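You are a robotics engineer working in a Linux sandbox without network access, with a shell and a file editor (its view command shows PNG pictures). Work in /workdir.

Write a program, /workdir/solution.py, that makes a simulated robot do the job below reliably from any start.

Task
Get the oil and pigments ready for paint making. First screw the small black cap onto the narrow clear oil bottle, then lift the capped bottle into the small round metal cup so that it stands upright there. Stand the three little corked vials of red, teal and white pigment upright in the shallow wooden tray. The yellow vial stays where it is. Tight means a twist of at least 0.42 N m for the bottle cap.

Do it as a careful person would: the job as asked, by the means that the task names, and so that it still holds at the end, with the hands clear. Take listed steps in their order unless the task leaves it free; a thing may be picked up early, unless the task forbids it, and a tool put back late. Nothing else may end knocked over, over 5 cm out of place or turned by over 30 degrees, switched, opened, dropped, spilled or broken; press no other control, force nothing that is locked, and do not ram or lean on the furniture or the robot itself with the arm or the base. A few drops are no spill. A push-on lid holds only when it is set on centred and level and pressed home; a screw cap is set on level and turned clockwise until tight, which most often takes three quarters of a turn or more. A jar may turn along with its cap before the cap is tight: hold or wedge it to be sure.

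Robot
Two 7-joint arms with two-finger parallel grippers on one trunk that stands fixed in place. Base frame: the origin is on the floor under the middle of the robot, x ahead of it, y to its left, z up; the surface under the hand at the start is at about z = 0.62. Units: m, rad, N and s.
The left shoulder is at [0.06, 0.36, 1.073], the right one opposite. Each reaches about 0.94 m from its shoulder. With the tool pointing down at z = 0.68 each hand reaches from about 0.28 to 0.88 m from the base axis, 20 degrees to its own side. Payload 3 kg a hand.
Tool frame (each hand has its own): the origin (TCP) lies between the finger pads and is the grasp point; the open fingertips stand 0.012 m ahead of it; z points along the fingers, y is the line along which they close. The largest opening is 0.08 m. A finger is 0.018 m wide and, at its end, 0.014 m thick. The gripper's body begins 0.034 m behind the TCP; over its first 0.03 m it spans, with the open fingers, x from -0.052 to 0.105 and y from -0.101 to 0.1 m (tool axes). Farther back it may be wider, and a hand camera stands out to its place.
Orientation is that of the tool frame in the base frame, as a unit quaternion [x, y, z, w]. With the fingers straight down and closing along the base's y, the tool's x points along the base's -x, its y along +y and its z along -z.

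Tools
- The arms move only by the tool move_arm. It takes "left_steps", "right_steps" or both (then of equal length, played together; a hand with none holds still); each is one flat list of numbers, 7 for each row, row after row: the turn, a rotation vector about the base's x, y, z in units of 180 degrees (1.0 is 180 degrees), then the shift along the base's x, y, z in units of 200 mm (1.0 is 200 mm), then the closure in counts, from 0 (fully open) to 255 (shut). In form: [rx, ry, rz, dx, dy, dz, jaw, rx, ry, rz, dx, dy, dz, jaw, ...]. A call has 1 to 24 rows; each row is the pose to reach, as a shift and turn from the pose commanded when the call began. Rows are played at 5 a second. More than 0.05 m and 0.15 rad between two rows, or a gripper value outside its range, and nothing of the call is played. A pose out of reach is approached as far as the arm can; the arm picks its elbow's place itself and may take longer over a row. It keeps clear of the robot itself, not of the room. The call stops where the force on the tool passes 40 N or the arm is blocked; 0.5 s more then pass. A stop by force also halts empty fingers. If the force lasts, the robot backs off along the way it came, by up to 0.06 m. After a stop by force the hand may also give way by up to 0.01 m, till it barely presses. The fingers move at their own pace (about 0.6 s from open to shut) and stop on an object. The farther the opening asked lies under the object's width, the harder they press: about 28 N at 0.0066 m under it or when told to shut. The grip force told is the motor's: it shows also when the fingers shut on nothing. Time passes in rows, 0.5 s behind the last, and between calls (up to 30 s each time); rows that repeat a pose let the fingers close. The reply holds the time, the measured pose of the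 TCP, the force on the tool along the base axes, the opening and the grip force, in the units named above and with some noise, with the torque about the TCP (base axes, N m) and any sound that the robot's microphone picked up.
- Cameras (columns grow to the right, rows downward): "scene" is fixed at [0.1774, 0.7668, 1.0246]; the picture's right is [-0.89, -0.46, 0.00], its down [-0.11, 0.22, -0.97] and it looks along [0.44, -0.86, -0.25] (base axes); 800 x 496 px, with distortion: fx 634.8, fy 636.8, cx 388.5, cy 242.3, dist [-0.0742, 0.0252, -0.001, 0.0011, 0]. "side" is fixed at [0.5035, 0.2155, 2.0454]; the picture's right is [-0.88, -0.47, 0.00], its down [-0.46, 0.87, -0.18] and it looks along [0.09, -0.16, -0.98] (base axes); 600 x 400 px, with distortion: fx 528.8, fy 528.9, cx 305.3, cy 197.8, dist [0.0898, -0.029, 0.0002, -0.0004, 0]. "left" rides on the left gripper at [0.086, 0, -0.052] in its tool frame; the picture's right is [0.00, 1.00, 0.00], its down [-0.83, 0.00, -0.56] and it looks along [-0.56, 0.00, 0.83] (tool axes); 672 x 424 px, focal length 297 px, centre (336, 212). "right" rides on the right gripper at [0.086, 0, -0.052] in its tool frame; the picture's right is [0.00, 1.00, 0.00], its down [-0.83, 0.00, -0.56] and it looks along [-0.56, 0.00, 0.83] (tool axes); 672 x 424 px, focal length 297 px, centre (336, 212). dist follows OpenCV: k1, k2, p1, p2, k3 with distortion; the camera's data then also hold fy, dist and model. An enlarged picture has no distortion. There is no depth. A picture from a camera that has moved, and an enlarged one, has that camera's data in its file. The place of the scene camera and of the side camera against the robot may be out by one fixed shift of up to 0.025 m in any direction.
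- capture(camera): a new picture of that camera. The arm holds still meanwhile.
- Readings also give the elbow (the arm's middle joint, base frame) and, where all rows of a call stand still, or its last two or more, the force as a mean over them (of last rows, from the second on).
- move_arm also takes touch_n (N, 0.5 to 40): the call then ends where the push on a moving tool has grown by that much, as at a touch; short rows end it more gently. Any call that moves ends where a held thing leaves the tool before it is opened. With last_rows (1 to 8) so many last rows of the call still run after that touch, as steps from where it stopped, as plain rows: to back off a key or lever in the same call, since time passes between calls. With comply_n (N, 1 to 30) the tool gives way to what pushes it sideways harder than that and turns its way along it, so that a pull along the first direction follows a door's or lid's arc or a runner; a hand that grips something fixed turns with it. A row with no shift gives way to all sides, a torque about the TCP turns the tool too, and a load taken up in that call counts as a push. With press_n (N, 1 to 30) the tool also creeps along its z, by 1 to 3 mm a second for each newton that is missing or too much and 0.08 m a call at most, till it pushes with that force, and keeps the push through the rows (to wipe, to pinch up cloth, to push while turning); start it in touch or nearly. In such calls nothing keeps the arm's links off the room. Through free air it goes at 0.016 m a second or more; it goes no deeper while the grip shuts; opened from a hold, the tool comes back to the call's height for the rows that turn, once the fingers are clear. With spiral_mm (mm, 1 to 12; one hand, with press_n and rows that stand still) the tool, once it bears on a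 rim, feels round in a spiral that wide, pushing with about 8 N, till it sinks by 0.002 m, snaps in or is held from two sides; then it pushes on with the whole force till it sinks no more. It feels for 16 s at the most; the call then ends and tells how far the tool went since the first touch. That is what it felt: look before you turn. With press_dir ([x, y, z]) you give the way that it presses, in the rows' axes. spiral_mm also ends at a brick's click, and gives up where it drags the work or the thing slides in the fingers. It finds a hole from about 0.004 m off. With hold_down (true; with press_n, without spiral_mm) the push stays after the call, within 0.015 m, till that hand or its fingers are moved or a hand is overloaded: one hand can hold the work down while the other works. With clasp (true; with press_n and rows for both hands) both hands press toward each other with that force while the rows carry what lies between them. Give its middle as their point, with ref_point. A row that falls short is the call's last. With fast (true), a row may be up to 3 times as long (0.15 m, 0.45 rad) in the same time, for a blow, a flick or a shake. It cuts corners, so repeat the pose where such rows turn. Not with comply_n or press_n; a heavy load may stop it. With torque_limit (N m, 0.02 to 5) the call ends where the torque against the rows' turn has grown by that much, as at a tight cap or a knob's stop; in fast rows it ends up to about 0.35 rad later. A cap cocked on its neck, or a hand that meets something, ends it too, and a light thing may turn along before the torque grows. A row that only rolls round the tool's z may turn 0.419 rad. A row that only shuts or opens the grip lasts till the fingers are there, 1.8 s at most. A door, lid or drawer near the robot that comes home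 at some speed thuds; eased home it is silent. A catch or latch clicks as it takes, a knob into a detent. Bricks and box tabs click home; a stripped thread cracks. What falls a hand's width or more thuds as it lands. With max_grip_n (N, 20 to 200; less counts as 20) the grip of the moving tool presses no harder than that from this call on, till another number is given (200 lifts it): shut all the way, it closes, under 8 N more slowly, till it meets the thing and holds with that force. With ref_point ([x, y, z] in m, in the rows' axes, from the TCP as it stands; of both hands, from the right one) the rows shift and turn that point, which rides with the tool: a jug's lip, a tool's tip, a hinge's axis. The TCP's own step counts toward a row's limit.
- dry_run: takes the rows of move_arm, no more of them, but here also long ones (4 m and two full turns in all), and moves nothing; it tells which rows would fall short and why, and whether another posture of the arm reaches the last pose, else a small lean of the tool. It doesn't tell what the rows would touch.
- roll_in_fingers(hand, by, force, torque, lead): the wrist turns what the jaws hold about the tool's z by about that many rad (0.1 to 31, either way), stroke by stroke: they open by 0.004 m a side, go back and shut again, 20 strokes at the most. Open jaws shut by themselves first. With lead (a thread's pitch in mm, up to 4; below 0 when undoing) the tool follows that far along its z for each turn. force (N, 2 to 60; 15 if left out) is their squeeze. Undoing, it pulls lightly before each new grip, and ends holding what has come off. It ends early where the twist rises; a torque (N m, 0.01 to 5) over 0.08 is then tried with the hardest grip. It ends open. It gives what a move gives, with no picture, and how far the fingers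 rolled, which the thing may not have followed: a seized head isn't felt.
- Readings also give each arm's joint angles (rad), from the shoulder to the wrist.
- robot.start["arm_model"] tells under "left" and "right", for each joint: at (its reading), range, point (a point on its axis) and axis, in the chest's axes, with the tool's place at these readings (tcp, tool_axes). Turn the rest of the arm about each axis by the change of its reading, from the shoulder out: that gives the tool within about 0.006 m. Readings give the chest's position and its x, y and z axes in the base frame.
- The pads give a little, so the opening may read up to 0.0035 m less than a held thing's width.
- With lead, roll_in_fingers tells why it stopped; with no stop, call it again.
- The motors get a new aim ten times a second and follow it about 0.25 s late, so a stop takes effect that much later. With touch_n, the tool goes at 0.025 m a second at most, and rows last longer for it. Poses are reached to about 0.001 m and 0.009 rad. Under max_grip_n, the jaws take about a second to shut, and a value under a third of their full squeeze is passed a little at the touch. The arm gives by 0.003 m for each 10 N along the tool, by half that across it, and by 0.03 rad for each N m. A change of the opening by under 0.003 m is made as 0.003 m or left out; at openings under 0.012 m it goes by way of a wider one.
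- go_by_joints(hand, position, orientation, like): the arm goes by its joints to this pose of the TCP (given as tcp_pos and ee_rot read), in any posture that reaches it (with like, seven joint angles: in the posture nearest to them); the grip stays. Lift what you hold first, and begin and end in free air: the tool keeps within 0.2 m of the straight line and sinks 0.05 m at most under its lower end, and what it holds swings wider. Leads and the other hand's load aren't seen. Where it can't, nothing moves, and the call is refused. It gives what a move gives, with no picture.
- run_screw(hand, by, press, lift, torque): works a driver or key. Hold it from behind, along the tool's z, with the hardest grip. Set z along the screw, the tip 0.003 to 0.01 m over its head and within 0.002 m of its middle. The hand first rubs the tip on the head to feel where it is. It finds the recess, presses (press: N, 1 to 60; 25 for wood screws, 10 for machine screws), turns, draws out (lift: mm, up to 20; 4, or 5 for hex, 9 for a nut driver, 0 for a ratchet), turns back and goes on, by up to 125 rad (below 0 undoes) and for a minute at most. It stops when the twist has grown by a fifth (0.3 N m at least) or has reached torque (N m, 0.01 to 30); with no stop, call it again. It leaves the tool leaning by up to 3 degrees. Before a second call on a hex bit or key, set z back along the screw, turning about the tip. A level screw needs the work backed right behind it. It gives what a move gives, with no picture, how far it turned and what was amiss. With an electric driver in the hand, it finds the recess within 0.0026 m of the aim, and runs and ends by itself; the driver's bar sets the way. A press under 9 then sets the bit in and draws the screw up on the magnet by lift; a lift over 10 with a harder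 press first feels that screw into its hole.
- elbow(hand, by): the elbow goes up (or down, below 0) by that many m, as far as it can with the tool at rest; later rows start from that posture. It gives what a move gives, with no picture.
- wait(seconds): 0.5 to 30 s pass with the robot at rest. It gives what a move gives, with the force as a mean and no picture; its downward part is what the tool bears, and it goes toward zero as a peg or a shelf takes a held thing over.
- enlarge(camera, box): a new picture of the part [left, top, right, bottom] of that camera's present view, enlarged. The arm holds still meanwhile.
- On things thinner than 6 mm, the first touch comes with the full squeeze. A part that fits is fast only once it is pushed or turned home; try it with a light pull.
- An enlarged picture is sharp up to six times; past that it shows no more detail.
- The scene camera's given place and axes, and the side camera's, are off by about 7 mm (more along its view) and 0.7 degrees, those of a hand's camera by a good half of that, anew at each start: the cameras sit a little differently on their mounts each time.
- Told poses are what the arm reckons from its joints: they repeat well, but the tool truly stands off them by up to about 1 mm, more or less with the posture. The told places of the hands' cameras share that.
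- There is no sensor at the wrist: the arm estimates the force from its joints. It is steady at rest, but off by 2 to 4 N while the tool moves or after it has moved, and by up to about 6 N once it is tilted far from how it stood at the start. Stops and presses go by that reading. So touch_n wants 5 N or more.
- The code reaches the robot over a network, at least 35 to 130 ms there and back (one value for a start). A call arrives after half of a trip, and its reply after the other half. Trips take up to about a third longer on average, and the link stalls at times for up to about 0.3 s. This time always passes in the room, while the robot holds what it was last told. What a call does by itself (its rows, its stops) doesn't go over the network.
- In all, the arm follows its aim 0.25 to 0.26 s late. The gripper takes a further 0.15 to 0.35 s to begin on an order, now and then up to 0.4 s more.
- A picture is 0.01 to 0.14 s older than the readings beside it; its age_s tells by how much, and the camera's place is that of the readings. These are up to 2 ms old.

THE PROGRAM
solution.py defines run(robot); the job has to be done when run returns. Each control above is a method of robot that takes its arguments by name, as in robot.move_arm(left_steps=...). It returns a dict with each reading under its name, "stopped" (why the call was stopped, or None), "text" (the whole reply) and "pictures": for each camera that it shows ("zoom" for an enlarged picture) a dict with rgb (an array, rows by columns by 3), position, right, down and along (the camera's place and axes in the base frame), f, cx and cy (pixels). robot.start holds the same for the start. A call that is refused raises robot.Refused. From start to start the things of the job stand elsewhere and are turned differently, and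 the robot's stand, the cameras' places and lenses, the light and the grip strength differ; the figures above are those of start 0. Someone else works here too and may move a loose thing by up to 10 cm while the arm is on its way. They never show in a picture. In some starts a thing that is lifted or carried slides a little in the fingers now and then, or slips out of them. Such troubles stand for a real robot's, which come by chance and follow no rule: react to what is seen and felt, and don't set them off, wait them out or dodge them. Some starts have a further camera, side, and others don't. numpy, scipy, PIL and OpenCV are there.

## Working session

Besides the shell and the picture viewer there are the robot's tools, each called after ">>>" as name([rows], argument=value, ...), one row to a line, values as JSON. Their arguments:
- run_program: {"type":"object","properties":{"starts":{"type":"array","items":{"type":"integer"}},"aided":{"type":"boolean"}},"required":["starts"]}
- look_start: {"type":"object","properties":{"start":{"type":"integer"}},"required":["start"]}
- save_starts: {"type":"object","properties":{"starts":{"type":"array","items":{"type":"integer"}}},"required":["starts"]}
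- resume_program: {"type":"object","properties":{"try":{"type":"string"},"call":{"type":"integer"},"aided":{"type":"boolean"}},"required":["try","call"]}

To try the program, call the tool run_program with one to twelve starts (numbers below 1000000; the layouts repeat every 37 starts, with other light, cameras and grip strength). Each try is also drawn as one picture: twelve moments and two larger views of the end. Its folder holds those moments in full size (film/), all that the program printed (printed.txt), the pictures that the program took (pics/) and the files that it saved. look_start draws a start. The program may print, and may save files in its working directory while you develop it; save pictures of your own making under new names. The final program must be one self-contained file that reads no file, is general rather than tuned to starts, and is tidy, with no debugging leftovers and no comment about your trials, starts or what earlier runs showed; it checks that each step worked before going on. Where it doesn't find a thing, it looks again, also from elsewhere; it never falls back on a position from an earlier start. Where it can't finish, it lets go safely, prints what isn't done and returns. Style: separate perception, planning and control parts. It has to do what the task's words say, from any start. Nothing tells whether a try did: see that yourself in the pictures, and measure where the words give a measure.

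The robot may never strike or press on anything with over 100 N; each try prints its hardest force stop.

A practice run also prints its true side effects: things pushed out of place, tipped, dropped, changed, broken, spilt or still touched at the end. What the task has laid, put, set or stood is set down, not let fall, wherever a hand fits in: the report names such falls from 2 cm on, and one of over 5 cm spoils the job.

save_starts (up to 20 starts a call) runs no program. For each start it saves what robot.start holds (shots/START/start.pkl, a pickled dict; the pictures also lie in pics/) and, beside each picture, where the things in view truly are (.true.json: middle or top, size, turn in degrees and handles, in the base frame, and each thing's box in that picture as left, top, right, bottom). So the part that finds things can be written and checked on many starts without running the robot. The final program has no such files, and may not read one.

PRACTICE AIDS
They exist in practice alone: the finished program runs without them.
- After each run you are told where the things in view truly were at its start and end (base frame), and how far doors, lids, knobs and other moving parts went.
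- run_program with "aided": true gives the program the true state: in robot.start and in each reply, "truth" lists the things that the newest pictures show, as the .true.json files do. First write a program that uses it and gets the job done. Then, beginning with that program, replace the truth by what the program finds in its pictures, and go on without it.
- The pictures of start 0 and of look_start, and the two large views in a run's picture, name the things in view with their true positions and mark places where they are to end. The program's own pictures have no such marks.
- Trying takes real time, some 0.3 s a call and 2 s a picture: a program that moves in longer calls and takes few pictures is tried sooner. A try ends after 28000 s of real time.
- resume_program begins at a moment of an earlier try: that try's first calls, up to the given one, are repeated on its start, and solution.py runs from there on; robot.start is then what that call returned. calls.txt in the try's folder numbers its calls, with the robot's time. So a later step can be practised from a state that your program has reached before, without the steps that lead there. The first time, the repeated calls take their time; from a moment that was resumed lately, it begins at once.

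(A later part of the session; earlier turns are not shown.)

```bash
cd /workdir && sed -n 325,402p parts/2_planning.py
```

```text
    return order[np.isfinite(costs.ravel()[order])]


def grips_for(shape, fingertips=False):
    """The grips with which a thing may be taken, the plainest first."""
    if shape is CAP:
        return [Grip(0)]
    if shape is VIAL:
        return ([Grip(0), Grip(15), Grip(-15), Grip(-28, 0.003, 0.002), Grip(-38, 0.005, 0.004), Grip(-50, 0.005)]
                + [Grip(-38, 0.009, 0.007), Grip(-47, 0.009, 0.007), Grip(-38, 0.014, 0.009)] * fingertips)
    tilts = (0,) * (shape is OPEN_BOTTLE) + (15, -15, 30, -30, 45, -45, 60, -60)
    return [Grip(tilt) for tilt in tilts] + [Grip(-48, 0.002, 0.005), Grip(-48, 0.004, 0.008)]


def righting_grips(shape):
    """The grips with which a fallen thing may be given a quarter turn toward upright."""
    if shape is CAP:
        return [Grip(30, swing=-80), Grip(-48, swing=80)]
    if shape is VIAL:
        return [Grip(30, swing=-90), Grip(20, swing=-82), Grip(-45, swing=85)]
    return [Grip(0, HOLD_SHORT, swing=-90)]


def plan_grasps(space, thing, grip):
    """The ways to take a thing with that grip, best first."""
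    along = np.arctan2(thing.axis[1], thing.axis[0]) + np.array([0, np.pi])[[grip.swing >= 0, grip.swing <= 0]]
    pos, rot = grip.poses(thing.grip_point, along if thing.lying else HEADINGS)
    pos[:, 2] = np.maximum(pos[:, 2], thing.sole()[2] + np.abs(rot[:, 2]) @ FINGERTIP + 0.0015)
    cost, postures = space.without(thing.name).stand_cost(pos, rot, thing.grip_width + FINGER_PLAY, RISE)
    cost = cost + grip.price + 0.03 * postures[:, 0, 6] ** 2
    for grasp in space.tried:
        cost += 2 * (grasp.hand == space.arm.hand) * (norm(pos - grasp.pos) < 0.015) * (norm(turn_between(rot, grasp.rot)) < 0.6)
    set_tilt = grip.tilt + grip.swing if grip.swing or not thing.upright else None
    return [Grasp(space.arm.hand, pos[k], rot[k], postures[k], cost[k],
                  Load(thing.seen_from(pos[k], rot[k]), thing.grip_width, set_tilt)) for k in cheapest(cost, len(cost))]


def place_poses(load, rot, feet):
    """Tool poses that set the load down on each foot, in every heading: positions, rotations, feet."""
    rots = np.tile(yawed(HEADINGS) @ aligning(rot @ load.up) @ rot, (len(feet), 1, 1))
    feet = np.repeat(feet, len(HEADINGS), 0)
    return feet - rots @ load.sole, rots, feet


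def plan_route(space, grasps, goal, heading_costs=0.0):
    """The cheapest way to the goal from one of the grasps, which all hold their load alike: (grasp, route), or None."""
    load = grasps[0].load
    space, width = space.without(load.held.name), load.width
    pos, rot, feet = place_poses(load, grasps[0].rot, goal.feet)
    cost, postures = space.stand_cost(pos, rot, width + RELEASE_PLAY, RISE)
    cost = cost + np.repeat(goal.costs, len(HEADINGS)) + heading_costs
    starts = np.array([grasp.postures[0] for grasp in grasps])
    pairs = np.array([grasp.cost for grasp in grasps])[:, None] + cost
    rough = pairs + 0.3 * norm(starts[:, None] - postures[:, 0])
    balls, best = load.balls(), None
    for tried, index in enumerate(cheapest(rough, 40)):
        if best and (tried >= 6 or rough.flat[index] > best[1].cost + 1):
            break
        g, p = np.unravel_index(index, rough.shape)
        paths, rots, extra = carry_paths(grasps[g], pos[p], rot[p], goal.heights)
        level = slice(LIFT_STEPS, None)
        extra = extra + risk(space.gap(placed(balls, paths[:, level], rots[:, level]), balls[:, 3]).min(1))
        keep = cheapest(extra, 24)
        keep = keep[cheapest(extra[keep] + risk(space.hand_gap(paths[keep], rots[keep], width).min(1)), 6)]
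        if not len(keep):
            continue
        down = paths[keep, -1:] + np.linspace(0, 1, 4)[1:, None] * (pos[p] - paths[keep, -1:])
        way, _ = space.path_cost(np.tile(starts[g], (len(keep), 1)),
                                 np.concatenate([paths[keep, ::2], down], 1),
                                 np.concatenate([rots[keep, ::2], np.repeat(rots[keep, -1:], 3, 1)], 1), width)
        total = rough.flat[index] + extra[keep] + way
        k = int(np.argmin(total))
        if total[k] < (best[1].cost if best else np.inf):
            best = grasps[g], Route(paths[keep[k]], rots[keep[k]], feet[p], total[k])
    return best


def carry_paths(grasp, pos, rot, heights):
```

```bash
cd /workdir && cat parts/1_perception.py
```

```text
# ======================================================================================
# Perception: pictures and the cameras' mounts
# ======================================================================================

NO_BALLS = np.zeros((0, 4))


def sample(image, pixels):
    """The image's values at pixels of any batch shape, interpolated; zero outside the image."""
    flat = np.ascontiguousarray(pixels, np.float32).reshape(-1, pixels.shape[-2], 2)
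    return cv2.remap(image, flat, None, cv2.INTER_LINEAR).reshape(pixels.shape[:-1] + image.shape[2:])


def bench_grid(step):
    """Points that cover all of the bench's plane within the robot's sight."""
    x, y = np.meshgrid(np.arange(0.15, 1.25, step), np.arange(-0.75, 0.75, step), indexing="ij")
    return np.stack([x, y, np.full_like(x, BENCH_Z)], -1)


def box_corners(low, high):
    return np.array(np.meshgrid(*zip(low, high))).reshape(3, -1).T


class View:
    """One picture of a hand's camera, with what stood in front of it."""

    def __init__(self, hand, picture, pose, opening, other_arm, load):
        self.hand, self.pose, self.opening, self.other_arm, self.load = hand, pose, opening, other_arm, load
        red, green, blue = np.moveaxis(np.log(cv2.GaussianBlur(picture["rgb"].astype(np.float32), (0, 0), 0.6) + 8), -1, 0)
        self.colour = np.stack([(red + green + blue) / 3, red - green, green - blue], -1)
        self.focal, self.centre = picture["f"], np.array([picture["cx"], picture["cy"]]) - 0.5
        self.told_origin = np.array(picture["position"])
        self.told_axes = Rotation.from_matrix(np.stack([picture[key] for key in ("right", "down", "along")], 1)).as_matrix()
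        self.mount(np.zeros(6))
        self.clear, self.wood = self.beside_fingers(), np.zeros(3, np.float32)

    def mount(self, error):
        """Correct the camera's told place by a shift and a turn in its own axes."""
        self.origin, self.axes = self.told_origin + self.told_axes @ error[:3], self.told_axes @ turn(error[3:])

    def project(self, points):
        local = (points - self.origin) @ self.axes
        return self.centre + self.focal * local[..., :2] / np.maximum(local[..., 2:], 1e-3)

    def on_plane(self, pixels, height):
        rays = np.concatenate([(pixels - self.centre) / self.focal, np.ones_like(pixels[..., :1])], -1) @ self.axes.T
        return self.origin + rays * (height - self.origin[2]) / np.minimum(rays[..., 2:], -1e-3)

    def beside_fingers(self):
        """A mask of the pixels that the hand's own fingers leave free."""
        clear = np.pad(np.ones(np.subtract(self.colour.shape[:2], 6), np.float32), 3)
        gap, (pos, rot) = self.opening / 2, self.pose
        tip = box_corners((-0.0105, gap - 0.001, -0.011), (0.0105, gap + 0.016, 0.0135))
        root = box_corners((-0.012, gap + 0.004, -0.05), (0.012, gap + 0.031, -0.032))
        for side in (-1, 1):
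            hull = cv2.convexHull(self.project(pos + np.vstack([tip, root]) * (1, side, 1) @ rot.T).astype(np.int32))
            cv2.fillConvexPoly(clear, hull, 0.0)
        return clear

    def shows(self, points, balls=NO_BALLS):
        """Which points lie in the picture, hidden neither by the arms nor by the balls."""
        balls = np.vstack([self.other_arm, balls])
        rays, centres = points - self.origin, balls[:, :3] - self.origin
        along = unit(rays) @ centres.T
        hidden = (along > 0) & (along < norm(rays)[..., None]) & (norm(centres) ** 2 - along ** 2 < balls[:, 3] ** 2)
        return (sample(self.clear, self.project(points)) > 0.99) & ~hidden.any(-1)

    def painted(self, paint, points):
        """How much the picture looks like that paint at the points, from 0 to 1."""
        return likeness(paint, sample(self.colour, self.project(points)) - self.wood)


def wood_colour(views):
    """The usual colour of the bench's middle in these views."""
    grid = bench_grid(0.01)
    middle = grid[(np.abs(grid[..., :2] - (0.65, 0.0)) < (0.2, 0.35)).all(-1)]
    return np.median(np.vstack([sample(view.colour, view.project(middle))[view.shows(middle)] for view in views]), axis=0)


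def likeness(paint, colour):
    """How much colours look like a paint. They are logs of brightness, red/green and green/blue, less the wood's."""
    light, red, yellow = np.moveaxis(colour, -1, 0)
    plain = ramp(np.abs(red), 0.45, 0.3) * ramp(np.abs(yellow), 0.55, 0.4)
    grey = -red - yellow
    return {
        "wood": lambda: ramp(np.hypot(red, yellow), 0.14, 0.06) * ramp(light, -0.8, -0.5),
        "bench": lambda: ramp(grey, 0.22, 0.12) * ramp(grey, -0.3, -0.2) * plain * ramp(light, -1.0, -0.7),
        "red": lambda: ramp(red, 0.2, 0.4),
        "teal": lambda: ramp(-red, 0.25, 0.45),
        "yellow": lambda: ramp(yellow - red, 0.3, 0.5),
        "white": lambda: plain * ramp(grey, 0.04, 0.14) * ramp(light, -0.8, -0.55),
        "cork": lambda: plain * ramp(grey, 0.02, -0.08),
        "tray": lambda: plain * ramp(grey, -0.02, -0.1),
        "metal": lambda: plain * ramp(grey, 0.15, 0.28) * ramp(light, -1.4, -1.1),
        "oil": lambda: plain * ramp(grey, 0.08, 0.18) * ramp(light, 0.1, -0.1),
        "glass": lambda: plain * ramp(grey, -0.04, 0.04),
        "ring": lambda: plain * ramp(light, -0.25, -0.6),
        "black": lambda: plain * np.maximum(ramp(light, -0.55, -0.85), ramp(grey, 0.2, 0.3) * ramp(light, 0.3, 0.0)),
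    }[paint]()


class Calibration:
    """Finds how the hands' cameras sit on their mounts by matching the bench's grain between views."""
    STEP, PATCH = 0.0015, 20
    MOUNT_SPREAD, POSE_SPREAD = (0.004, 0.004, 0.009, 0.007, 0.007, 0.007), (0.0005,) * 3 + (0.001,) * 3

    def __init__(self, views):
        self.views, self.grid = views, bench_grid(self.STEP)
        self.spreads = np.array(self.MOUNT_SPREAD * 2 + self.POSE_SPREAD * len(views))

    def grain(self, view):
        """The bench's fine texture as seen from above, and where it shows."""
        pixels = view.project(self.grid)
        wood = cv2.erode(np.float32(view.painted("wood", self.grid) * sample(view.clear, pixels) > 0.5), np.ones((9, 9)))
        light = sample(view.colour[..., 0], pixels) * wood
        fine, broad = (cv2.GaussianBlur(light, (0, 0), size) / (cv2.GaussianBlur(wood, (0, 0), size) + 1e-4)
                       for size in (1.2, 5))
        return np.clip(fine - broad, -0.04, 0.04) * wood, wood

    def match(self, patch, around):
        """Where the patch lies in a wider one, in cells from its middle, and how sure that is; or None."""
        scores = cv2.matchTemplate(around, patch, cv2.TM_CCOEFF_NORMED)
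        peak = np.array(np.unravel_index(scores.argmax(), scores.shape))
        if scores.max() < 0.6 or peak.min() < 1 or peak.max() > len(scores) - 2:
            return None
        near = scores[peak[0] - 1:peak[0] + 2, peak[1] - 1:peak[1] + 2].astype(float)
        slope = np.array([near[2, 1] - near[0, 1], near[1, 2] - near[1, 0]]) / 2
        skew = (near[0, 2] + near[2, 0] - near[0, 0] - near[2, 2]) / 4
        bend = np.array([[2 * near[1, 1] - near[0, 1] - near[2, 1], skew], [skew, 2 * near[1, 1] - near[1, 0] - near[1, 2]]])
        if np.linalg.eigvalsh(bend)[0] < 0.004:
            return None
        return peak - len(scores) // 2 + np.linalg.solve(bend, slope), np.linalg.cholesky(bend / (1.05 - near[1, 1])).T

    def matches(self, reach):
        """Rows of (first view, second view, pixel in the first, pixel in the second, weight)."""
        grains, rows, wide = [self.grain(view) for view in self.views], [], self.PATCH + reach
        cells = list(product(*(range(wide, size - wide, 30) for size in self.grid.shape[:2])))
        for a, b in combinations(range(len(self.views)), 2):
            for i, j in cells if self.views[a].hand == self.views[b].hand or (a + b) % 3 == 0 else ():
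                patch, around = (np.s_[i - half:i + half + 1, j - half:j + half + 1] for half in (self.PATCH, wide))
                found = (min(grains[a][1][patch].mean(), grains[b][1][patch].mean()) > 0.95
                         and self.match(grains[a][0][patch], grains[b][0][around]))
                if found:
                    rows.append((a, b, self.views[a].project(self.grid[i, j]),
                                 self.views[b].project(self.grid[i, j] + self.STEP * np.r_[found[0], 0]), found[1]))
        return rows

    def misfit(self, errors, first, second, first_pixels, second_pixels, weights):
        errors, apart = (errors * self.spreads).reshape(-1, 6), np.zeros((len(first), 2))
        for k, view in enumerate(self.views):
            view.mount(errors[HANDS.index(view.hand)] + errors[2 + k])
            apart[first == k] += view.on_plane(first_pixels[first == k], BENCH_Z)[:, :2]
            apart[second == k] -= view.on_plane(second_pixels[second == k], BENCH_Z)[:, :2]
        return (weights @ apart[..., None]).ravel() / 0.0005

    def solve(self):
        """The error of each hand's camera mount, as a shift and a turn."""
        errors, nudges = np.zeros(len(self.spreads)), np.eye(len(self.spreads))
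        for reach, tolerances in ((14, (8, 4, 2, 1, 0.5)), (4, (1, 1, 1))):
            columns = [np.array(column) for column in zip(*self.matches(reach))]
            for tolerance in tolerances if columns else ():
                misfit = self.misfit(errors, *columns)
                slopes = np.stack([self.misfit(errors + 1e-3 * nudge, *columns) - misfit for nudge in nudges]) / 1e-3
                weighted = slopes * 0.1 / (1 + (misfit / tolerance) ** 2)
                errors -= np.linalg.solve(weighted @ slopes.T + nudges, weighted @ misfit + errors)
        return dict(zip(HANDS, (errors * self.spreads).reshape(-1, 6)))


# ======================================================================================
# Perception: fitting the things' outlines to the pictures
# ======================================================================================

@dataclass(frozen=True)
class Part:
    """A convex part of a thing: its corners, and the paint that shows that deep inside its outline.

    A hole has its paint around it, at a negative depth.
    """
    corners: np.ndarray
    paint: str
    depth: float
    samples: int
    opaque: bool = False

    def ball(self, thing):
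        middle = self.corners.mean(0)
        return np.r_[thing.pos + thing.rot @ middle, 0.95 * norm(self.corners - middle).max()]


def drum(radius, bottom, top):
    around = np.linspace(0, 2 * np.pi, 32, endpoint=False)
    return np.array([(radius * np.cos(a), radius * np.sin(a), z) for z in sorted({bottom, top}) for a in around])


RING = Part(drum(0.0166, 0.15, 0.152), "ring", 0.0015, 48)
BOTTLE_BODY = [Part(drum(0.0297, 0.097, 0.097), "oil", 0.006, 32), Part(drum(0.0308, 0.004, 0.11), "glass", 0.004, 32)]
PARTS = {
    CAP: [Part(drum(0.0165, 0.0, 0.0154), "black", 0.004, 64)],
    CUP: [Part(drum(0.0365, 0.06, 0.06), "metal", 0.005, 48), Part(drum(0.04, 0.06, 0.06), "metal", 0.006, 48)],
    TRAY: [Part(box_corners((-0.0813, -0.0663, 0.0), (0.0813, 0.0663, 0.0297)), "tray", 0.004, 160),
           Part(box_corners((-0.0772, -0.0622, 0.029), (0.0772, 0.0622, 0.029)), "tray", -0.002, 80)],
    OPEN_BOTTLE: [RING, Part(drum(0.0134, RING_HEIGHT, RING_HEIGHT), "ring", -0.0015, 32)] + BOTTLE_BODY,
    CAPPED_BOTTLE: [Part(drum(0.0166, 0.1555, 0.171), "black", 0.004, 64, opaque=True), RING] + BOTTLE_BODY,
}
CORK = Part(drum(0.0094, 0.045, 0.056), "cork", 0.004, 32, opaque=True)


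def parts_of(thing):
    """A thing's parts; the opaque ones hide those after them."""
    if thing.shape is VIAL:
        return [CORK, Part(drum(0.0114, 0.045, 0.045), thing.name, 0.004, 16), Part(drum(0.011, 0.0, 0.045), thing.name, 0.005, 56)]
    return PARTS[thing.shape]


def screen_balls(things):
    """Balls that hide about as much as the things do."""
    return np.reshape([(*thing.pos + z * thing.axis, 1.15 * radius) for thing in things if thing.shape is not TRAY
                       for radius, bottom, top in thing.shape.stack
                       for z in np.linspace(bottom, top, 3 + int((top - bottom) / radius))[1:-1]], (-1, 4))


def outline(view, thing, part):
    """Points along a part's outline in a view, and the directions in the picture that lead outward from them."""
    corners = thing.pos + part.corners @ thing.rot.T
    loop = corners[cv2.convexHull(view.project(corners).astype(np.float32), returnPoints=False)[:, 0]]
    loop = np.vstack([loop, loop[:1]])
    way = np.r_[0, np.cumsum(norm(np.diff(unit(loop - view.origin), axis=0)))]
    at = way[-1] * (np.arange(part.samples) + np.array([[0.3], [0.5], [0.7]])) / part.samples
    behind, points, ahead = np.stack([np.interp(at, way, column) for column in loop.T], -1)
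    return points, unit(view.project(ahead) - view.project(behind))[:, ::-1] * (1, -1)


@dataclass
class Freedom:
    """The ways in which a thing may be off: rows of a shift and a turn about the pivot, each as far as it may go."""
    twists: np.ndarray
    pivot: np.ndarray

    @classmethod
    def on_bench(cls, thing, reach, swing):
        twists = [(reach, 0, 0, 0, 0, 0), (0, reach, 0, 0, 0, 0), (0, 0, 0, 0, 0, swing)]
        return cls(np.array(twists[:3 if thing.shape is TRAY or thing.lying else 2]), thing.middle)

    @classmethod
    def in_fingers(cls, thing, pos, rot):
        zero = np.zeros(3)
        twists = [np.r_[0.008 * rot[:, 0], zero], np.r_[0.012 * rot[:, 2], zero], np.r_[zero, 0.15 * rot[:, 1]]]
        return cls(np.array(twists[:3 if thing.name == "bottle" else 2]), pos)

    def moved(self, thing, amounts):
        shift, spin = np.split(amounts @ self.twists, 2)
        return replace(thing, pos=self.pivot + shift + turn(spin) @ (thing.pos - self.pivot), rot=turn(spin) @ thing.rot)

    def slopes(self, view, points, outward):
        """By how many pixels each twist moves each point of an outline outward."""
        moves = self.twists[:, None, :3] + np.cross(self.twists[:, None, 3:], points - self.pivot)
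        return 100 * ((view.project(points + 0.01 * moves) - view.project(points)) * outward).sum(-1).T


def edge_evidence(view, part, points, stride, reach):
    """For each point of an outline: how much the picture looks like the part's edge, at strides across it."""
    pixels = view.project(points)[:, None] + np.arange(-reach - 8, reach + 9)[:, None] * stride[:, None]
    colours = sample(view.colour, pixels)
    light = np.exp(colours[..., 0])
    step = (((light[:, 6:-2] - light[:, 2:-6]) / cv2.blur(light, (13, 1))[:, 4:-4]) ** 2
            + ((colours[:, 8:, 1:] - colours[:, :-8, 1:]) ** 2).sum(-1))
    edge = (step / (cv2.dilate(step, np.ones((1, 9))) + 0.05 ** 2))[:, 4:-4]
    inward = (part.depth * view.focal / norm(points - view.origin))[:, None, None] * unit(stride)[:, None]
    pixels = pixels[:, 8:-8]
    deep, shallow, outside = (likeness(part.paint, sample(view.colour, pixels + way * inward) - view.wood)
                              for way in (-1, -0.25, 1))
    return edge * np.maximum(deep, shallow) * (1 - 0.4 * outside) * sample(view.clear, pixels)


def read_outlines(thing, views, screens, freedom, scale):
    """For each part in each view: the evidence across its visible outline, and how the freedom moves that outline."""
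    for view in views:
        balls = screens
        for part in parts_of(thing):
            points, outward = outline(view, thing, part)
            shown = view.shows(points, balls)
            if shown.sum() >= 4:
                points, outward = points[shown], outward[shown]
                stride = np.maximum(0.5, 0.0003 * view.focal / ((points - view.origin) @ view.axes[:, 2:]))
                slopes = freedom.slopes(view, points, outward) / stride
                reach = int(min(scale * np.abs(slopes).sum(1).max(), 300)) + 3
                yield edge_evidence(view, part, points, stride * outward, reach), slopes
            if part.opaque:
                balls = np.vstack([balls, part.ball(thing)])


@dataclass
class Fit:
    """A thing laid onto the pictures: the share of its outline found, how many whole outlines showed, and its error."""
    thing: Thing
    score: float
    shown: float
    error: float


def fit_outline(thing, views, screens, freedom, scales=(1, 0.25, 0.06)):
    """Move the thing within its freedom, in finer and finer steps, to where its outline is best borne out."""
    axes = len(freedom.twists)
    steps = np.array(list(product(np.linspace(-1, 1, 15), repeat=axes)))
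    amounts = np.zeros(axes)
    for scale in scales:
        trials, total, count = amounts + scale * steps, 0.0, 1e-9
        for evidence, slopes in read_outlines(freedom.moved(thing, amounts), views, screens, freedom, scale):
            spread = int(scale * np.abs(slopes).sum(1).mean() / 14)
            evidence = cv2.GaussianBlur(cv2.dilate(evidence, np.ones((1, 2 * spread + 1))), (7, 1), 1.5)
            index = np.rint(scale * steps @ slopes.T).astype(int) + evidence.shape[1] // 2
            total = total + evidence[np.arange(len(slopes)), index.clip(0, evidence.shape[1] - 1)].sum(1)
            count += len(slopes)
        amounts = trials[np.argmax(total / count - 0.12 * norm(trials) ** 2)]
    return judge(freedom.moved(thing, amounts), views, screens, freedom)


def judge(thing, views, screens, freedom):
    """How well the thing's outline is borne out, on the whole and in the direction where it is least so."""
    read = list(read_outlines(thing, views, screens, freedom, 0.0))
    if not read:
        return Fit(thing, 0.0, 0.0, np.inf)
    borne = np.concatenate([evidence[:, 1:-1].max(1) for evidence, _ in read])
    slopes = np.vstack([slopes for _, slopes in read])[:, :2] / norm(freedom.twists[:2, :3])
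    angles = np.radians(np.arange(0, 180, 15))
    weights = (slopes @ [np.cos(angles), np.sin(angles)]) ** 2 + 1.0
    whole = sum(part.samples for part in parts_of(thing))
    return Fit(thing, (borne @ weights / weights.sum(0)).min(), len(borne) / whole,
               np.sqrt(whole / ((borne + 1e-6) @ weights).min()))


def wrong_way_round(cap, view, screens):
    """Whether a near view shows the cap's hollow where its smooth top should be, or the reverse."""
    sight = view.origin - cap.middle
    facing = cap.axis @ unit(sight)
    rings = cap.pos + np.array([drum(radius, 0, 0) for radius in (0.012, 0.015)]) @ cap.rot.T
    rings = rings + CAP.height * cap.axis * (facing > 0)
    shown = view.shows(rings, screens).all(0)
    if abs(facing) < 0.5 or norm(sight) > 0.2 or shown.mean() < 0.6:
        return False
    inner, rim = sample(view.colour[..., 0], view.project(rings))[:, shown]
    return (np.median(np.abs(rim - inner)) > 0.25) == (facing > 0)


# ======================================================================================
# Perception: the bench, and keeping track of the things on it
# ======================================================================================

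CELL = 0.005
FOUND, GONE = 0.38, 0.2
MARKS = {VIAL: (None, 0.024), CAP: ("ring", 0.008), CUP: ("metal", 0.06), TRAY: ("tray", 0.015),
         OPEN_BOTTLE: ("oil", 0.08), CAPPED_BOTTLE: ("oil", 0.08)}


def votes(views, paint, points, screens=NO_BALLS):
    """The share of the views that see that paint at each point, among those that show the point."""
    shown = np.array([view.shows(points, screens) for view in views])
    return (shown * [view.painted(paint, points) for view in views]).sum(0) / (shown.sum(0) + 1e-3)


def disc_mean(image, radius):
    cells = np.arange(-int(radius / CELL), int(radius / CELL) + 1)
    disc = np.hypot(*np.meshgrid(cells, cells)) <= radius / CELL
    return cv2.filter2D(image, -1, disc / disc.sum(), borderType=cv2.BORDER_CONSTANT)


def blobs(image, radius):
    """How much each cell is the middle of a round blob of that radius."""
    return 2 * disc_mean(image, radius) - 2 * disc_mean(image, 1.4 * radius + CELL)


def find_bench(views):
    """The bench's edges, from where the views agree on wood, and the fan, from its round white foot."""
    grid = bench_grid(CELL)
    bare = votes(views, "bench", grid) > 0.7
    rows, columns = (np.flatnonzero(count > share * count.max())[[0, -1]]
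                     for count, share in ((bare.sum(1), 0.15), (bare.sum(0), 0.35)))
    bench = Bench(*grid[rows, columns, :2])
    feet = blobs(votes(views, "white", grid + 0.01 * UP), FAN_FOOT) * bench.holds(grid, FAN_FOOT / 2)
    if feet.max() > 0.5:
        bench.fan = grid[np.unravel_index(feet.argmax(), feet.shape)][:2]
    return bench


def find_clutter(views, bench, things):
    """The footprints of whatever else covers the bench."""
    grid = bench_grid(CELL)
    covered = (votes(views, "bench", grid + 0.022 * UP, screen_balls(things)) < 0.7) & bench.holds(grid, 0.0)
    for thing in things:
        covered &= thing_gap(thing, grid) > 0.025
    if bench.fan is not None:
        covered &= norm(grid[..., :2] - bench.fan) > FAN_FOOT + 0.02
    boxes = cv2.connectedComponentsWithStats(cv2.morphologyEx(np.uint8(covered), cv2.MORPH_OPEN, np.ones((11, 11))))[2][1:]
    return tuple((grid[top, left, :2] - 0.01, grid[top + height - 1, left + width - 1, :2] + 0.01)
                 for left, top, width, height, _ in boxes)


def stances(shape):
    """The ways in which a thing may stand or, having fallen, lie: groups of rotations."""
    if shape is TRAY:
        return [yawed(np.radians(np.arange(0, 180, 15.0)))]
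    lying = yawed(np.radians(np.arange(0, 180 if shape is CAP else 360, 20.0))) @ turn((0.0, np.pi / 2, 0.0))
    return [np.eye(3)[None]] + [lying] * (shape is not CUP)


class Eyes:
    """What is known of the bench and the things on it, kept up to date from the hands' cameras."""

    def __init__(self):
        self.shapes, self.things, self.errors = dict(SHAPES), {}, {}
        self.lost = set(SHAPES)
        self.bench = None
        self.woods, self.mounts = dict.fromkeys(HANDS, np.zeros(3, np.float32)), dict.fromkeys(HANDS, np.zeros(6))

    def tune(self, view):
        view.wood = self.woods[view.hand]
        view.mount(self.mounts[view.hand])
        return view

    def survey(self, views):
        """Learn the cameras' colours and mounts, then find the bench and everything on it."""
        self.woods = {hand: wood_colour([view for view in views if view.hand == hand]) for hand in HANDS}
        self.mounts = Calibration(list(map(self.tune, views))).solve()
        self.bench = find_bench(list(map(self.tune, views)))
        self.search(views, ())
        self.bench.clutter = find_clutter(views, self.bench, self.others(()))

    def others(self, names):
        return [thing for name, thing in self.things.items() if name not in names and name not in self.lost]

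    def note(self, thing, error):
        self.things[thing.name], self.errors[thing.name] = thing, max(error, 0.0012)
        self.lost.discard(thing.name)

    def dropped(self, thing):
        self.things[thing.name] = self.rested(thing)
        self.lost.add(thing.name)

    def capped(self):
        """From now on the cap is a part of the bottle."""
        self.shapes["bottle"] = self.things["bottle"].shape = CAPPED_BOTTLE
        del self.shapes["cap"], self.things["cap"]
        self.lost.discard("cap")

    def rested(self, thing):
        """The thing as it comes to rest: on an end or on its side, on the bench or in the tray or the cup."""
        floor = BENCH_Z
        thing = thing.turned(aligning(thing.axis, unit(thing.axis * ((1, 1, 0) if thing.lying else UP))))
        for holder in self.others([thing.name]):
            local = holder.local(thing.middle)[:2]
            if holder.shape is TRAY and (np.abs(local) < TRAY_HALF).all():
                floor += TRAY_FLOOR
            if holder.shape is CUP and norm(local) < CUP.radius:
                floor += CUP_FLOOR
        return replace(thing, pos=thing.pos + (floor - thing.sole()[2]) * UP)

    def candidates(self, name, rots, views, screens):
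        """The thing in those rotations at the spots where the views show a blob of its paint."""
        shape, grid = self.shapes[name], bench_grid(CELL)
        paint, height = MARKS[shape]
        lying = rots[0, 2, 2] < 0.5
        marks = votes(views, paint or name, grid + (shape.radius if lying else height) * UP, screens)
        radius = min(shape.radius, TRAY_HALF.max())
        strength = cv2.GaussianBlur(blobs(marks, radius), (0, 0), 0.3 * radius / CELL) * self.bench.holds(grid, 0.0)
        peaks = np.flatnonzero((strength == cv2.dilate(strength, np.ones((9, 9)))) & (strength > 0.08))
        spots = grid.reshape(-1, 3)[peaks[np.argsort(-strength.flat[peaks])]]
        spots = [spot for spot in spots if self.has_room(name, spot)][:3 if len(rots) > 1 else 8]
        along = 0.6 * height if shape.radius > 0.03 else height
        return [self.rested(Thing(name, shape, spot - along * rot[:, 2], rot)) for spot in spots for rot in rots]

    def has_room(self, name, spot):
        others = [thing for thing in self.others([name]) if thing.shape is not TRAY and (name, thing.name) != ("bottle", "cup")]
        bench = self.bench if name in self.things else replace(self.bench, clutter=())
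        return room_gap(bench, spot) > -0.01 and all(
            thing_gap(thing, np.r_[spot[:2], thing.middle[2]]) > 0.004 for thing in others)

    def search(self, views, skip):
        """Seek the lost things all over the views. Returns the names of those found."""
        found = set()
        for name in [name for name in self.shapes if name in self.lost and name not in skip]:
            screens = screen_balls(self.others({name, *skip}) + [view.load for view in views if view.load])
            fits = []
            for rots in stances(self.shapes[name]):
                if max((fit.score for fit in fits), default=0) < 0.7:
                    rough = [fit_outline(thing, views, screens, Freedom.on_bench(thing, 0.018 + thing.shape.radius / 10, 0.2), (1,))
                             for thing in self.candidates(name, rots, views, screens)]
                    for fit in sorted(rough, key=lambda fit: -fit.score * min(fit.shown, 1))[:3]:
                        thing = self.rested(fit.thing)
                        fits.append(fit_outline(thing, views, screens, Freedom.on_bench(thing, 0.008, 0.1)))
                    fits = [fit for fit in fits if fit.shown > 0.7 and fit.score > FOUND + 0.2 / fit.shown]
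            if fits:
                best = max(fits, key=lambda fit: fit.score)
                self.note(best.thing, best.error)
                self.bench.clutter = tuple(box for box in self.bench.clutter if box_gap(best.thing.middle[:2], *box) > -0.01)
                found.add(name)
        return found

    def update(self, views, skip):
        """Check each thing in the newest view and seek the lost ones in all. Returns the names of those seen."""
        view, seen = views[-1], set()
        for thing in self.others(skip):
            screens = screen_balls(self.others({thing.name, *skip}) + [view.load] * bool(view.load))
            fit = fit_outline(thing, [view], screens, Freedom.on_bench(thing, 0.012, 0.1))
            if fit.shown > 0.35 and fit.score > FOUND and fit.error < 0.004:
                seen.add(thing.name)
                before, shift = self.errors[thing.name], fit.thing.pos - thing.pos
                share = before ** 2 / (before ** 2 + fit.error ** 2) if norm(shift) < 4 * np.hypot(before, fit.error) else 1
                thing = replace(thing, pos=thing.pos + share * shift,
                                rot=turn(share * turn_between(thing.rot, fit.thing.rot)) @ thing.rot)
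                if thing.shape is CAP and wrong_way_round(fit.thing, view, screens):
                    thing = thing.turned(turn(np.pi * thing.rot[:, 0]))
                self.note(thing, min(before, fit.error))
            elif fit.shown > 0.6 and fit.score < GONE:
                self.lost.add(thing.name)
        return seen | self.search(views, skip)

    def measure_load(self, view):
        """The carried thing as it lies in the fingers now."""
        freedom = Freedom.in_fingers(view.load, *view.pose)
        fit = fit_outline(view.load, [view], NO_BALLS, freedom)
        slid = fit.error < 0.003 and fit.score > max(FOUND, judge(view.load, [view], NO_BALLS, freedom).score + 0.2)
        return fit.thing if slid else view.load
```

```bash
cd /workdir && cat build.py dev/spy.py dev/calls.py dev/ed.py dev/t2.py dev/lay.py; ls dev runs | head -120
```

```text
import sys,glob
parts=sorted(glob.glob('/workdir/parts/[0-9]_*.py'))
src='\n\n'.join(open(p).read().rstrip('\n')+'\n' for p in parts)
open('/workdir/dev/sol.py','w').write(src)
if len(sys.argv)>1:
    extra='' if sys.argv[1]=='final' else '\n\n'+open(f'/workdir/dev/{sys.argv[1]}.py').read()
    open('/workdir/solution.py','w').write(src+extra)
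print(src.count('\n'),'lines')
# ---- dev: records views and calls
import pickle, time, os
LOG=dict(views=[],calls=[])
TRACE=open('trace.txt','w'); _print=print; SPY=[]
START=int(os.getcwd().split('start')[-1]) if 'start' in os.getcwd() else -1
def print(*a,file=None,**k):
    _print('#%d t%.0f'%(len(LOG['calls']),SPY[0].t if SPY else 0),*a,file=TRACE,flush=True,**k)
    if file is None: _print('#%d'%len(LOG['calls']),*a,**k)
class Spy:
    def __init__(s,r): s.r=r; s.start=r.start; s.Refused=r.Refused; s.truth=r.start.get('truth'); s.t=0; s.n=0; LOG['start']={k:v for k,v in r.start.items() if k!='pictures'}; SPY.append(s)
    def __getattr__(s,name):
        def f(**kw):
            w=time.time(); out=getattr(s.r,name)(**kw); s.n+=1; LOG.setdefault('real',[]).append(time.time()-w)
            if out.get('truth') is not None and out.get('pictures'): s.truth=out['truth']
            s.t=out.get('t',s.t)
            LOG['calls'].append((name,kw,{k:v for k,v in out.items() if k!='pictures'})); return out
        return f
_vinit=View.__init__
def vinit(self,hand,picture,*a): _vinit(self,hand,picture,*a); self.picture=picture
View.__init__=vinit
def _state(things): return {n:(t.pos.copy(),t.rot.copy(),t.shape is CAPPED_BOTTLE) for n,t in things.items()}
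_view=Worker.view
def view(self,hand,picture=None):
    v=_view(self,hand,picture); v.truth=self.robot.truth; v.index=len(LOG['views']); pic=dict(v.picture); pic['rgb']=cv2.imencode('.png',pic['rgb'])[1]
    L=v.load
    LOG['views'].append(dict(hand=hand,pic=pic,pose=self.hands.pose(hand),opening=self.hands.opening(hand),other=self.hands.balls(OTHER[hand]),load=L and (L.name,L.pos,L.rot),truth=v.truth,t=self.robot.t,call=self.robot.n,
        carried=self.carried(),known=_state(self.things),lost=set(self.eyes.lost)))
    return v
Worker.view=view
_update=Eyes.update
def update(self,views,skip):
    old=dict(self.things); lost=set(self.lost); seen=_update(self,views,skip); k=views[-1].index; LOG['views'][k].update(after=_state(self.things),seen=set(seen))
    for n in self.lost-lost: print('  v%d lost'%k,n,file=TRACE)
    for n in seen:
        t=self.things[n]
        if n in lost or norm(t.middle-old[n].middle)>0.004 or t.axis@old[n].axis<0.95: print('  v%d'%k,n,'found' if n in lost else 'moved %.1f'%(1e3*norm(t.middle-old[n].middle)),t.middle.round(3),t.axis.round(2),file=TRACE)
    return seen
Eyes.update=update
_ml=Eyes.measure_load
def ml(self,v):
    t=_ml(self,v); d=(t.pos-v.load.pos)@v.pose[1]*1e3
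    if norm(d)>1.5: print('  v%d slid'%v.index,t.name,d.round(1),'tilt %.0f'%np.degrees(norm(turn_between(t.rot,v.load.rot))),file=TRACE)
    return t
Eyes.measure_load=ml
def _trace(name):
    f=getattr(Worker,name)
    def g(self,*a,**k):
        d=[x if isinstance(x,str) else '%s %s tilt%d %s c%.1f'%(x.load and x.load.held.name,x.hand,round(np.degrees(np.arcsin(-x.rot[2,0]))),x.pos.round(3),x.cost) if isinstance(x,Grasp) else x.round(3) if isinstance(x,np.ndarray) else '' for x in a]
        print(name,*d,file=TRACE); r=f(self,*a,**k)
        if name=='lower': print('   height %.1f'%(r*1e3),file=TRACE)
        return r
    setattr(Worker,name,g)
for _n in('pick','set_down','hold_bottle','overview','stand_up','put_aside','screw_cap'): _trace(_n)
_lower=Worker.lower
def lower(self,*a): r=_lower(self,*a); print('   height %.1f'%(r*1e3),file=TRACE); return r
Worker.lower=lower
_run=run
def run(robot):
    t=time.time(); s=Spy(robot)
    try: _run(s)
    finally:
        pickle.dump(LOG,open('log.pkl','wb')); print('END views',len(LOG['views']),'sim %.0f real %.0f'%(s.t,time.time()-t))
import pickle,sys,glob,numpy as np
np.set_printoptions(precision=4,suppress=True,linewidth=220)
L=pickle.load(open(glob.glob(f'/workdir/runs/{sys.argv[1]}/log.pkl')[0],'rb')); t0=0
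a,b=int(sys.argv[2]),int(sys.argv[3])
for k,(n,kw,o) in enumerate(L['calls'],1):
    if a<=k<=b:
        h='left' if 'left_steps' in kw else 'right' if 'right_steps' in kw else kw.get('hand') or kw.get('camera') or h
        if n=='capture': print(k,'capture',h); continue
        r=np.array(kw.get(h+'_steps',[0]*7)).reshape(-1,7)
        print(k,'%.1fs'%(o['t']-t0),n[:4],h[0],len(r),'d',(r[-1,3:6]*200).round(1),'j%d'%r[-1,6],{x:y for x,y in kw.items() if not x.endswith('steps') and x not in('hand','position','like','orientation')} or '','p',o[h+'_tcp_pos'],'F',o[h+'_force'],'T',o[h+'_ft_torque'],'op',o[h+'_opening'],*(['other Tz',o[('left' if h=='right' else 'right')+'_ft_torque'][2]] if len(sys.argv)>4 else []),(o['stopped'] or '')[:75])
    t0=o.get('t',t0)
def edit(p,pairs):
    s=open(p).read()
    for a,b in pairs:
        assert s.count(a)==1,(p,s.count(a),a)
        s=s.replace(a,b)
    open(p,'w').write(s)
P0,P1,P2,P3=['/workdir/parts/'+n for n in('0_common.py','1_perception.py','2_planning.py','3_control.py')]
from lay import *
S=[int(a) for a in sys.argv[1:]] or range(37)
for s in S:
    st,T,B=layout(s); arms={h:Arm(st,h) for h in HANDS}; q=homes(arms); t=time.time(); o=f"{s} n{len(T)} {T['bottle'].pos[:2]} "
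    sp=lambda: spaces(arms,T,B,q)
    def tr(g):
        way=plan_transit(sp()[HANDS.index(g.hand)],g.postures[-1]); return 'NOWAY' if way is None else f'w{len(way)}'
    def f(p): return 'NONE' if not p else '%s%d %.1f %s'%(p[0].hand[0],tilt_of(p[0].rot),p[1].cost,tr(p[0]))
    c=plan_capping(sp(),T['bottle'],T['cap'])
    if not c or c.cost>5:
        if c: o+='(%.1f) '%c.cost
        p=plan_work_spot(sp(),T['bottle'],T['cap']); o+='move '+f(p)
        if p: o+=f' to {p[1].foot[:2]} '; T['bottle'].pos=p[1].foot; c=plan_capping(sp(),T['bottle'],T['cap'])
    if c: o+='hold %s az%d %.1f/%.1f %s'%(c.hold.hand[0],np.degrees(np.arctan2(c.hold.rot[1,2],c.hold.rot[0,2])),c.hold.cost,c.cost,tr(c.hold))
    del T['cap']; T['bottle'].shape=CAPPED_BOTTLE
    def deliver(names,goalf):
        o=''
        while names:
            g=goalf(names); p=plan_delivery(sp(),[T[v] for v in names],g)
            if not p: return o+' NONE'
            direct=norm(g.feet-p[2].foot).min()<1e-6; o+=' '+'stage:'*int(not direct)+f(p[1:]); p[0].pos=p[2].foot
            if direct: names.remove(p[0].name)
            if len(o)>150: break
        return o
    o+=' | cup'+deliver(['bottle'],lambda n:cup_goal(sp(),T['cup'])); T['bottle'].pos=T['cup'].pos+UP*CUP_FLOOR
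    o+=' | vials'+deliver([v for v in VIALS if v in T],lambda n:tray_goal(sp(),T['tray'],[T[v] for v in n]))
    print(o,'%.0fs'%(time.time()-t),flush=True)
import sys; sys.path[:0]=['/workdir','/workdir/dev']
import os,pickle,time,numpy as np
from sol import *
from tools_lay2 import things as _things
np.set_printoptions(precision=3,suppress=True,linewidth=200)
def true_bench(sh):
    return Bench(np.array([0.358,-0.528])+sh,np.array([1.075,0.468])+sh,np.array([0.895,0.272])+sh,((np.array([0.927,-0.485])+sh,np.array([1.075,-0.215])+sh),))
def layout(s):
    st=pickle.load(open(f'/workdir/shots/{s}/start.pkl','rb')); T={}; vs=list(VIALS)
    full=[k for k in (s+37,s+74) if os.path.exists(f'/workdir/shots/{k}')]+[s]
    th={}
    for k in full: th.update(_things(k))
    for t in th.values():
        n={'bottle cap':'cap','linseed oil bottle':'bottle','medium cup':'cup','pigment vial':'v','vial tray':'tray'}.get(t['name'])
        if n=='v': n='yellow' if t['yaw']==0 and 'yellow' not in T else vs.pop(0)
        if n: T[n]=Thing(n,SHAPES[n],np.array([*t['centre'][:2],BENCH_Z]),yawed(np.radians(t['yaw'])))
    if 'cap' not in T: T['cap']=Thing('cap',CAP,T['yellow'].pos+[-0.18,0.36,0])
    return st,T,true_bench(T['cap'].pos[:2]-[0.61,0.06])
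def homes(arms): return {h:arms[h].rest for h in HANDS}
def spaces(arms,T,B,q): return [Space(arms[h],q[h],B,list(T.values()),arms[OTHER[h]].balls(q[OTHER[h]],0.08)) for h in HANDS]
def tilt_of(R): return round(np.degrees(np.arcsin(-R[2,0])))
dev:
__pycache__
a.txt
aided.py
aided_spy.py
b.txt
bot.py
cal0.py
cal1.py
calls.py
col.py
data.py
draw.py
ed.py
geo.py
kin.py
lay.py
p1.py
p10.py
p11.py
p2.py
p3.py
p4.py
p5.py
p6.py
p7.py
p8.py
p9.py
s1.py
sol.py
spy.py
t1.py
t2.py
t3.py
t4.py

runs:
003_start10
004_start10
005_start6
006_start6
007_start6
008_start0
008_start1
008_start11
008_start13
008_start4
008_start8
010_start3
011_start17
011_start22
011_start3
011_start6
012_start0
012_start1
012_start10
012_start11
012_start12
012_start13
012_start2
012_start4
012_start5
012_start7
012_start8
012_start9
013_start1
014_start1
015_start1
016_start1
017_start1
018_start1
019_start1
020_start14
020_start15
020_start16
```

```bash
cd /workdir && for s in 14 15 16; do echo == $s; cat runs/020_start$s/trace.txt | cut -c1-160 | head -90; done
```

```text
== 14
#17 t20 pick bottle left tilt0 [0.479 0.291 0.781] c0.0
#25 t60 set_down left [0.532 0.287 0.62 ]
#27 t64    height -0.1
#30 t67 hold_bottle None left tilt-88 [0.529 0.289 0.688] c0.0
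#41 t84 pick cap right tilt0 [0.559 0.11  0.634] c1.3
#50 t100 Trouble: a move was stopped: stopped in row 6 (right hand): the held thing left the tool; the commanded pose is now the measured one
#50 t100 put_aside right
#51 t102 Trouble: the cap slipped out of the fingers
#55 t108 overview
#62 t121   v21 cap found [0.555 0.134 0.628] [0. 0. 1.]
#63 t121 hold_bottle None left tilt-88 [0.528 0.29  0.688] c0.0
#73 t138 pick cap right tilt0 [0.556 0.134 0.634] c0.6
#88 t160    height 10.3
#89 t166 screw_cap right
#106 t198 Trouble: no free way for the right arm
#109 t203 Trouble: no free way for the right arm
#109 t203 Trouble: no free way for the right arm
#109 t203 Trouble: no free way for the right arm
#109 t203 Trouble: no free way for the right arm
#109 t203 Trouble: no free way for the right arm
#109 t203 Trouble: no free way for the right arm
#109 t203 Trouble: no free way for the right arm
#109 t203 Trouble: no free way for the right arm
#109 t203 Trouble: no free way for the right arm
#109 t203 Trouble: no free way for the left arm
#109 t203 Trouble: no free way for the left arm
#109 t203 Trouble: no free way for the left arm
#109 t203 Trouble: no free way for the left arm
#109 t203 Trouble: no free way for the left arm
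#109 t203 Trouble: no free way for the left arm
#109 t203 Trouble: no free way for the left arm
#109 t203 Trouble: no free way for the left arm
#109 t203 Trouble: no free way for the left arm
#109 t203 overview
#109 t203 Trouble: no free way for the left arm
#109 t203 overview
#109 t203 Trouble: no free way for the left arm
#109 t203 overview
#109 t203 Trouble: no free way for the left arm
#109 t203 overview
#109 t203 Trouble: no free way for the left arm
#109 t203 overview
#109 t203 Trouble: no free way for the left arm
#109 t203 overview
#109 t203 Trouble: no free way for the left arm
#109 t203 overview
#109 t203 Trouble: no free way for the left arm
#109 t203 overview
#109 t203 Trouble: no free way for the left arm
#109 t203 overview
#109 t203 Trouble: no free way for the left arm
#109 t203 Not done: the bottle does not stand in the cup
#109 t203 Not done: vials that do not stand in the tray: red, teal, white
#109 t203 Not done: the hands are not back and the work is not checked
#109 t203 END views 31 sim 203 real 794
== 15
#17 t20 pick bottle left tilt0 [0.59  0.185 0.781] c0.0
#25 t60 set_down left [0.562 0.227 0.62 ]
#26 t62    height 16.9
#26 t62 Trouble: the bottle did not come to rest where it should
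#26 t62 put_aside left
#30 t66 set_down left [0.562 0.227 0.62 ]
#31 t68    height 16.4
#31 t68 Trouble: the bottle did not come to rest where it should
#31 t68 put_aside left
#35 t73 set_down left [0.562 0.227 0.62 ]
#36 t74    height 16.6
#36 t74 Trouble: the bottle did not come to rest where it should
#37 t75    height 16.2
#40 t79 overview
#42 t81   v15 bottle found [0.557 0.24  0.704] [0. 0. 1.]
#43 t81 hold_bottle None left tilt-88 [0.554 0.243 0.688] c0.0
#52 t99 pick cap right tilt0 [0.56  0.11  0.634] c0.0
#65 t122    height -0.6
#65 t122 screw_cap right
#89 t167 pick bottle right tilt15 [0.557 0.24  0.784] c0.5
#100 t184 set_down right [ 0.829 -0.072  0.628]
#103 t191    height 0.3
#106 t194 pick teal right tilt0 [ 0.733 -0.303  0.655] c0.1
#118 t211 set_down right [ 0.695 -0.13   0.625]
#120 t217    height 0.4
#123 t220 pick red right tilt0 [ 0.421 -0.086  0.655] c0.0
#136 t239 set_down right [ 0.653 -0.135  0.625]
#138 t243    height -0.0
#141 t246 pick white right tilt0 [ 0.632 -0.373  0.655] c0.1
#153 t267 set_down right [ 0.662 -0.091  0.625]
#155 t273    height -0.2
#158 t276 overview
#163 t281 END views 47 sim 281 real 988
== 16
#17 t20 pick bottle left tilt0 [0.581 0.271 0.781] c0.0
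#25 t60 set_down left [0.552 0.257 0.62 ]
#27 t63    height 0.1
#30 t66 hold_bottle None left tilt-88 [0.548 0.259 0.688] c0.0
#39 t82 pick cap right tilt0 [0.609 0.11  0.634] c0.2
#56 t105    height 9.4
#57 t111 screw_cap right
#80 t153 pick bottle left tilt-45 [0.551 0.257 0.784] c1.8
#93 t173 set_down left [0.869 0.064 0.628]
#96 t180    height 0.0
#102 t190 pick white right tilt0 [ 0.543 -0.062  0.655] c0.0
#114 t206 set_down right [ 0.742 -0.094  0.625]
#116 t210    height 0.0
#119 t213 pick red right tilt15 [0.668 0.143 0.655] c0.6
#131 t232 set_down right [ 0.791 -0.123  0.625]
#132 t235    height 15.8
#132 t235 Trouble: the red did not come to rest where it should
#132 t235 put_aside right
#136 t241   v37 tray moved 9.2 [ 0.756 -0.129  0.635] [0. 0. 1.]
#136 t241 set_down right [ 0.712 -0.273  0.62 ]
#138 t244    height 15.8
#138 t244 Trouble: the red did not come to rest where it should
#138 t244 put_aside right
#142 t249 set_down right [ 0.712 -0.273  0.62 ]
#143 t250    height 15.7
#143 t250 Trouble: the red did not come to rest where it should
#144 t251    height 15.7
#147 t254 overview
#150 t258   v39 red found [ 0.713 -0.275  0.648] [0. 0. 1.]
#151 t258 pick red right tilt0 [ 0.712 -0.272  0.655] c0.1
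#162 t275   v44 white moved 6.9 [ 0.74  -0.101  0.654] [-0.  0.  1.]
#162 t275 set_down right [ 0.776 -0.124  0.625]
#165 t280    height 0.0
#168 t283 pick teal right tilt0 [ 0.499 -0.168  0.655] c0.0
#181 t303 set_down right [ 0.743 -0.154  0.625]
#184 t308    height 0.1
#187 t311 overview
#194 t320 END views 54 sim 320 real 1069
```

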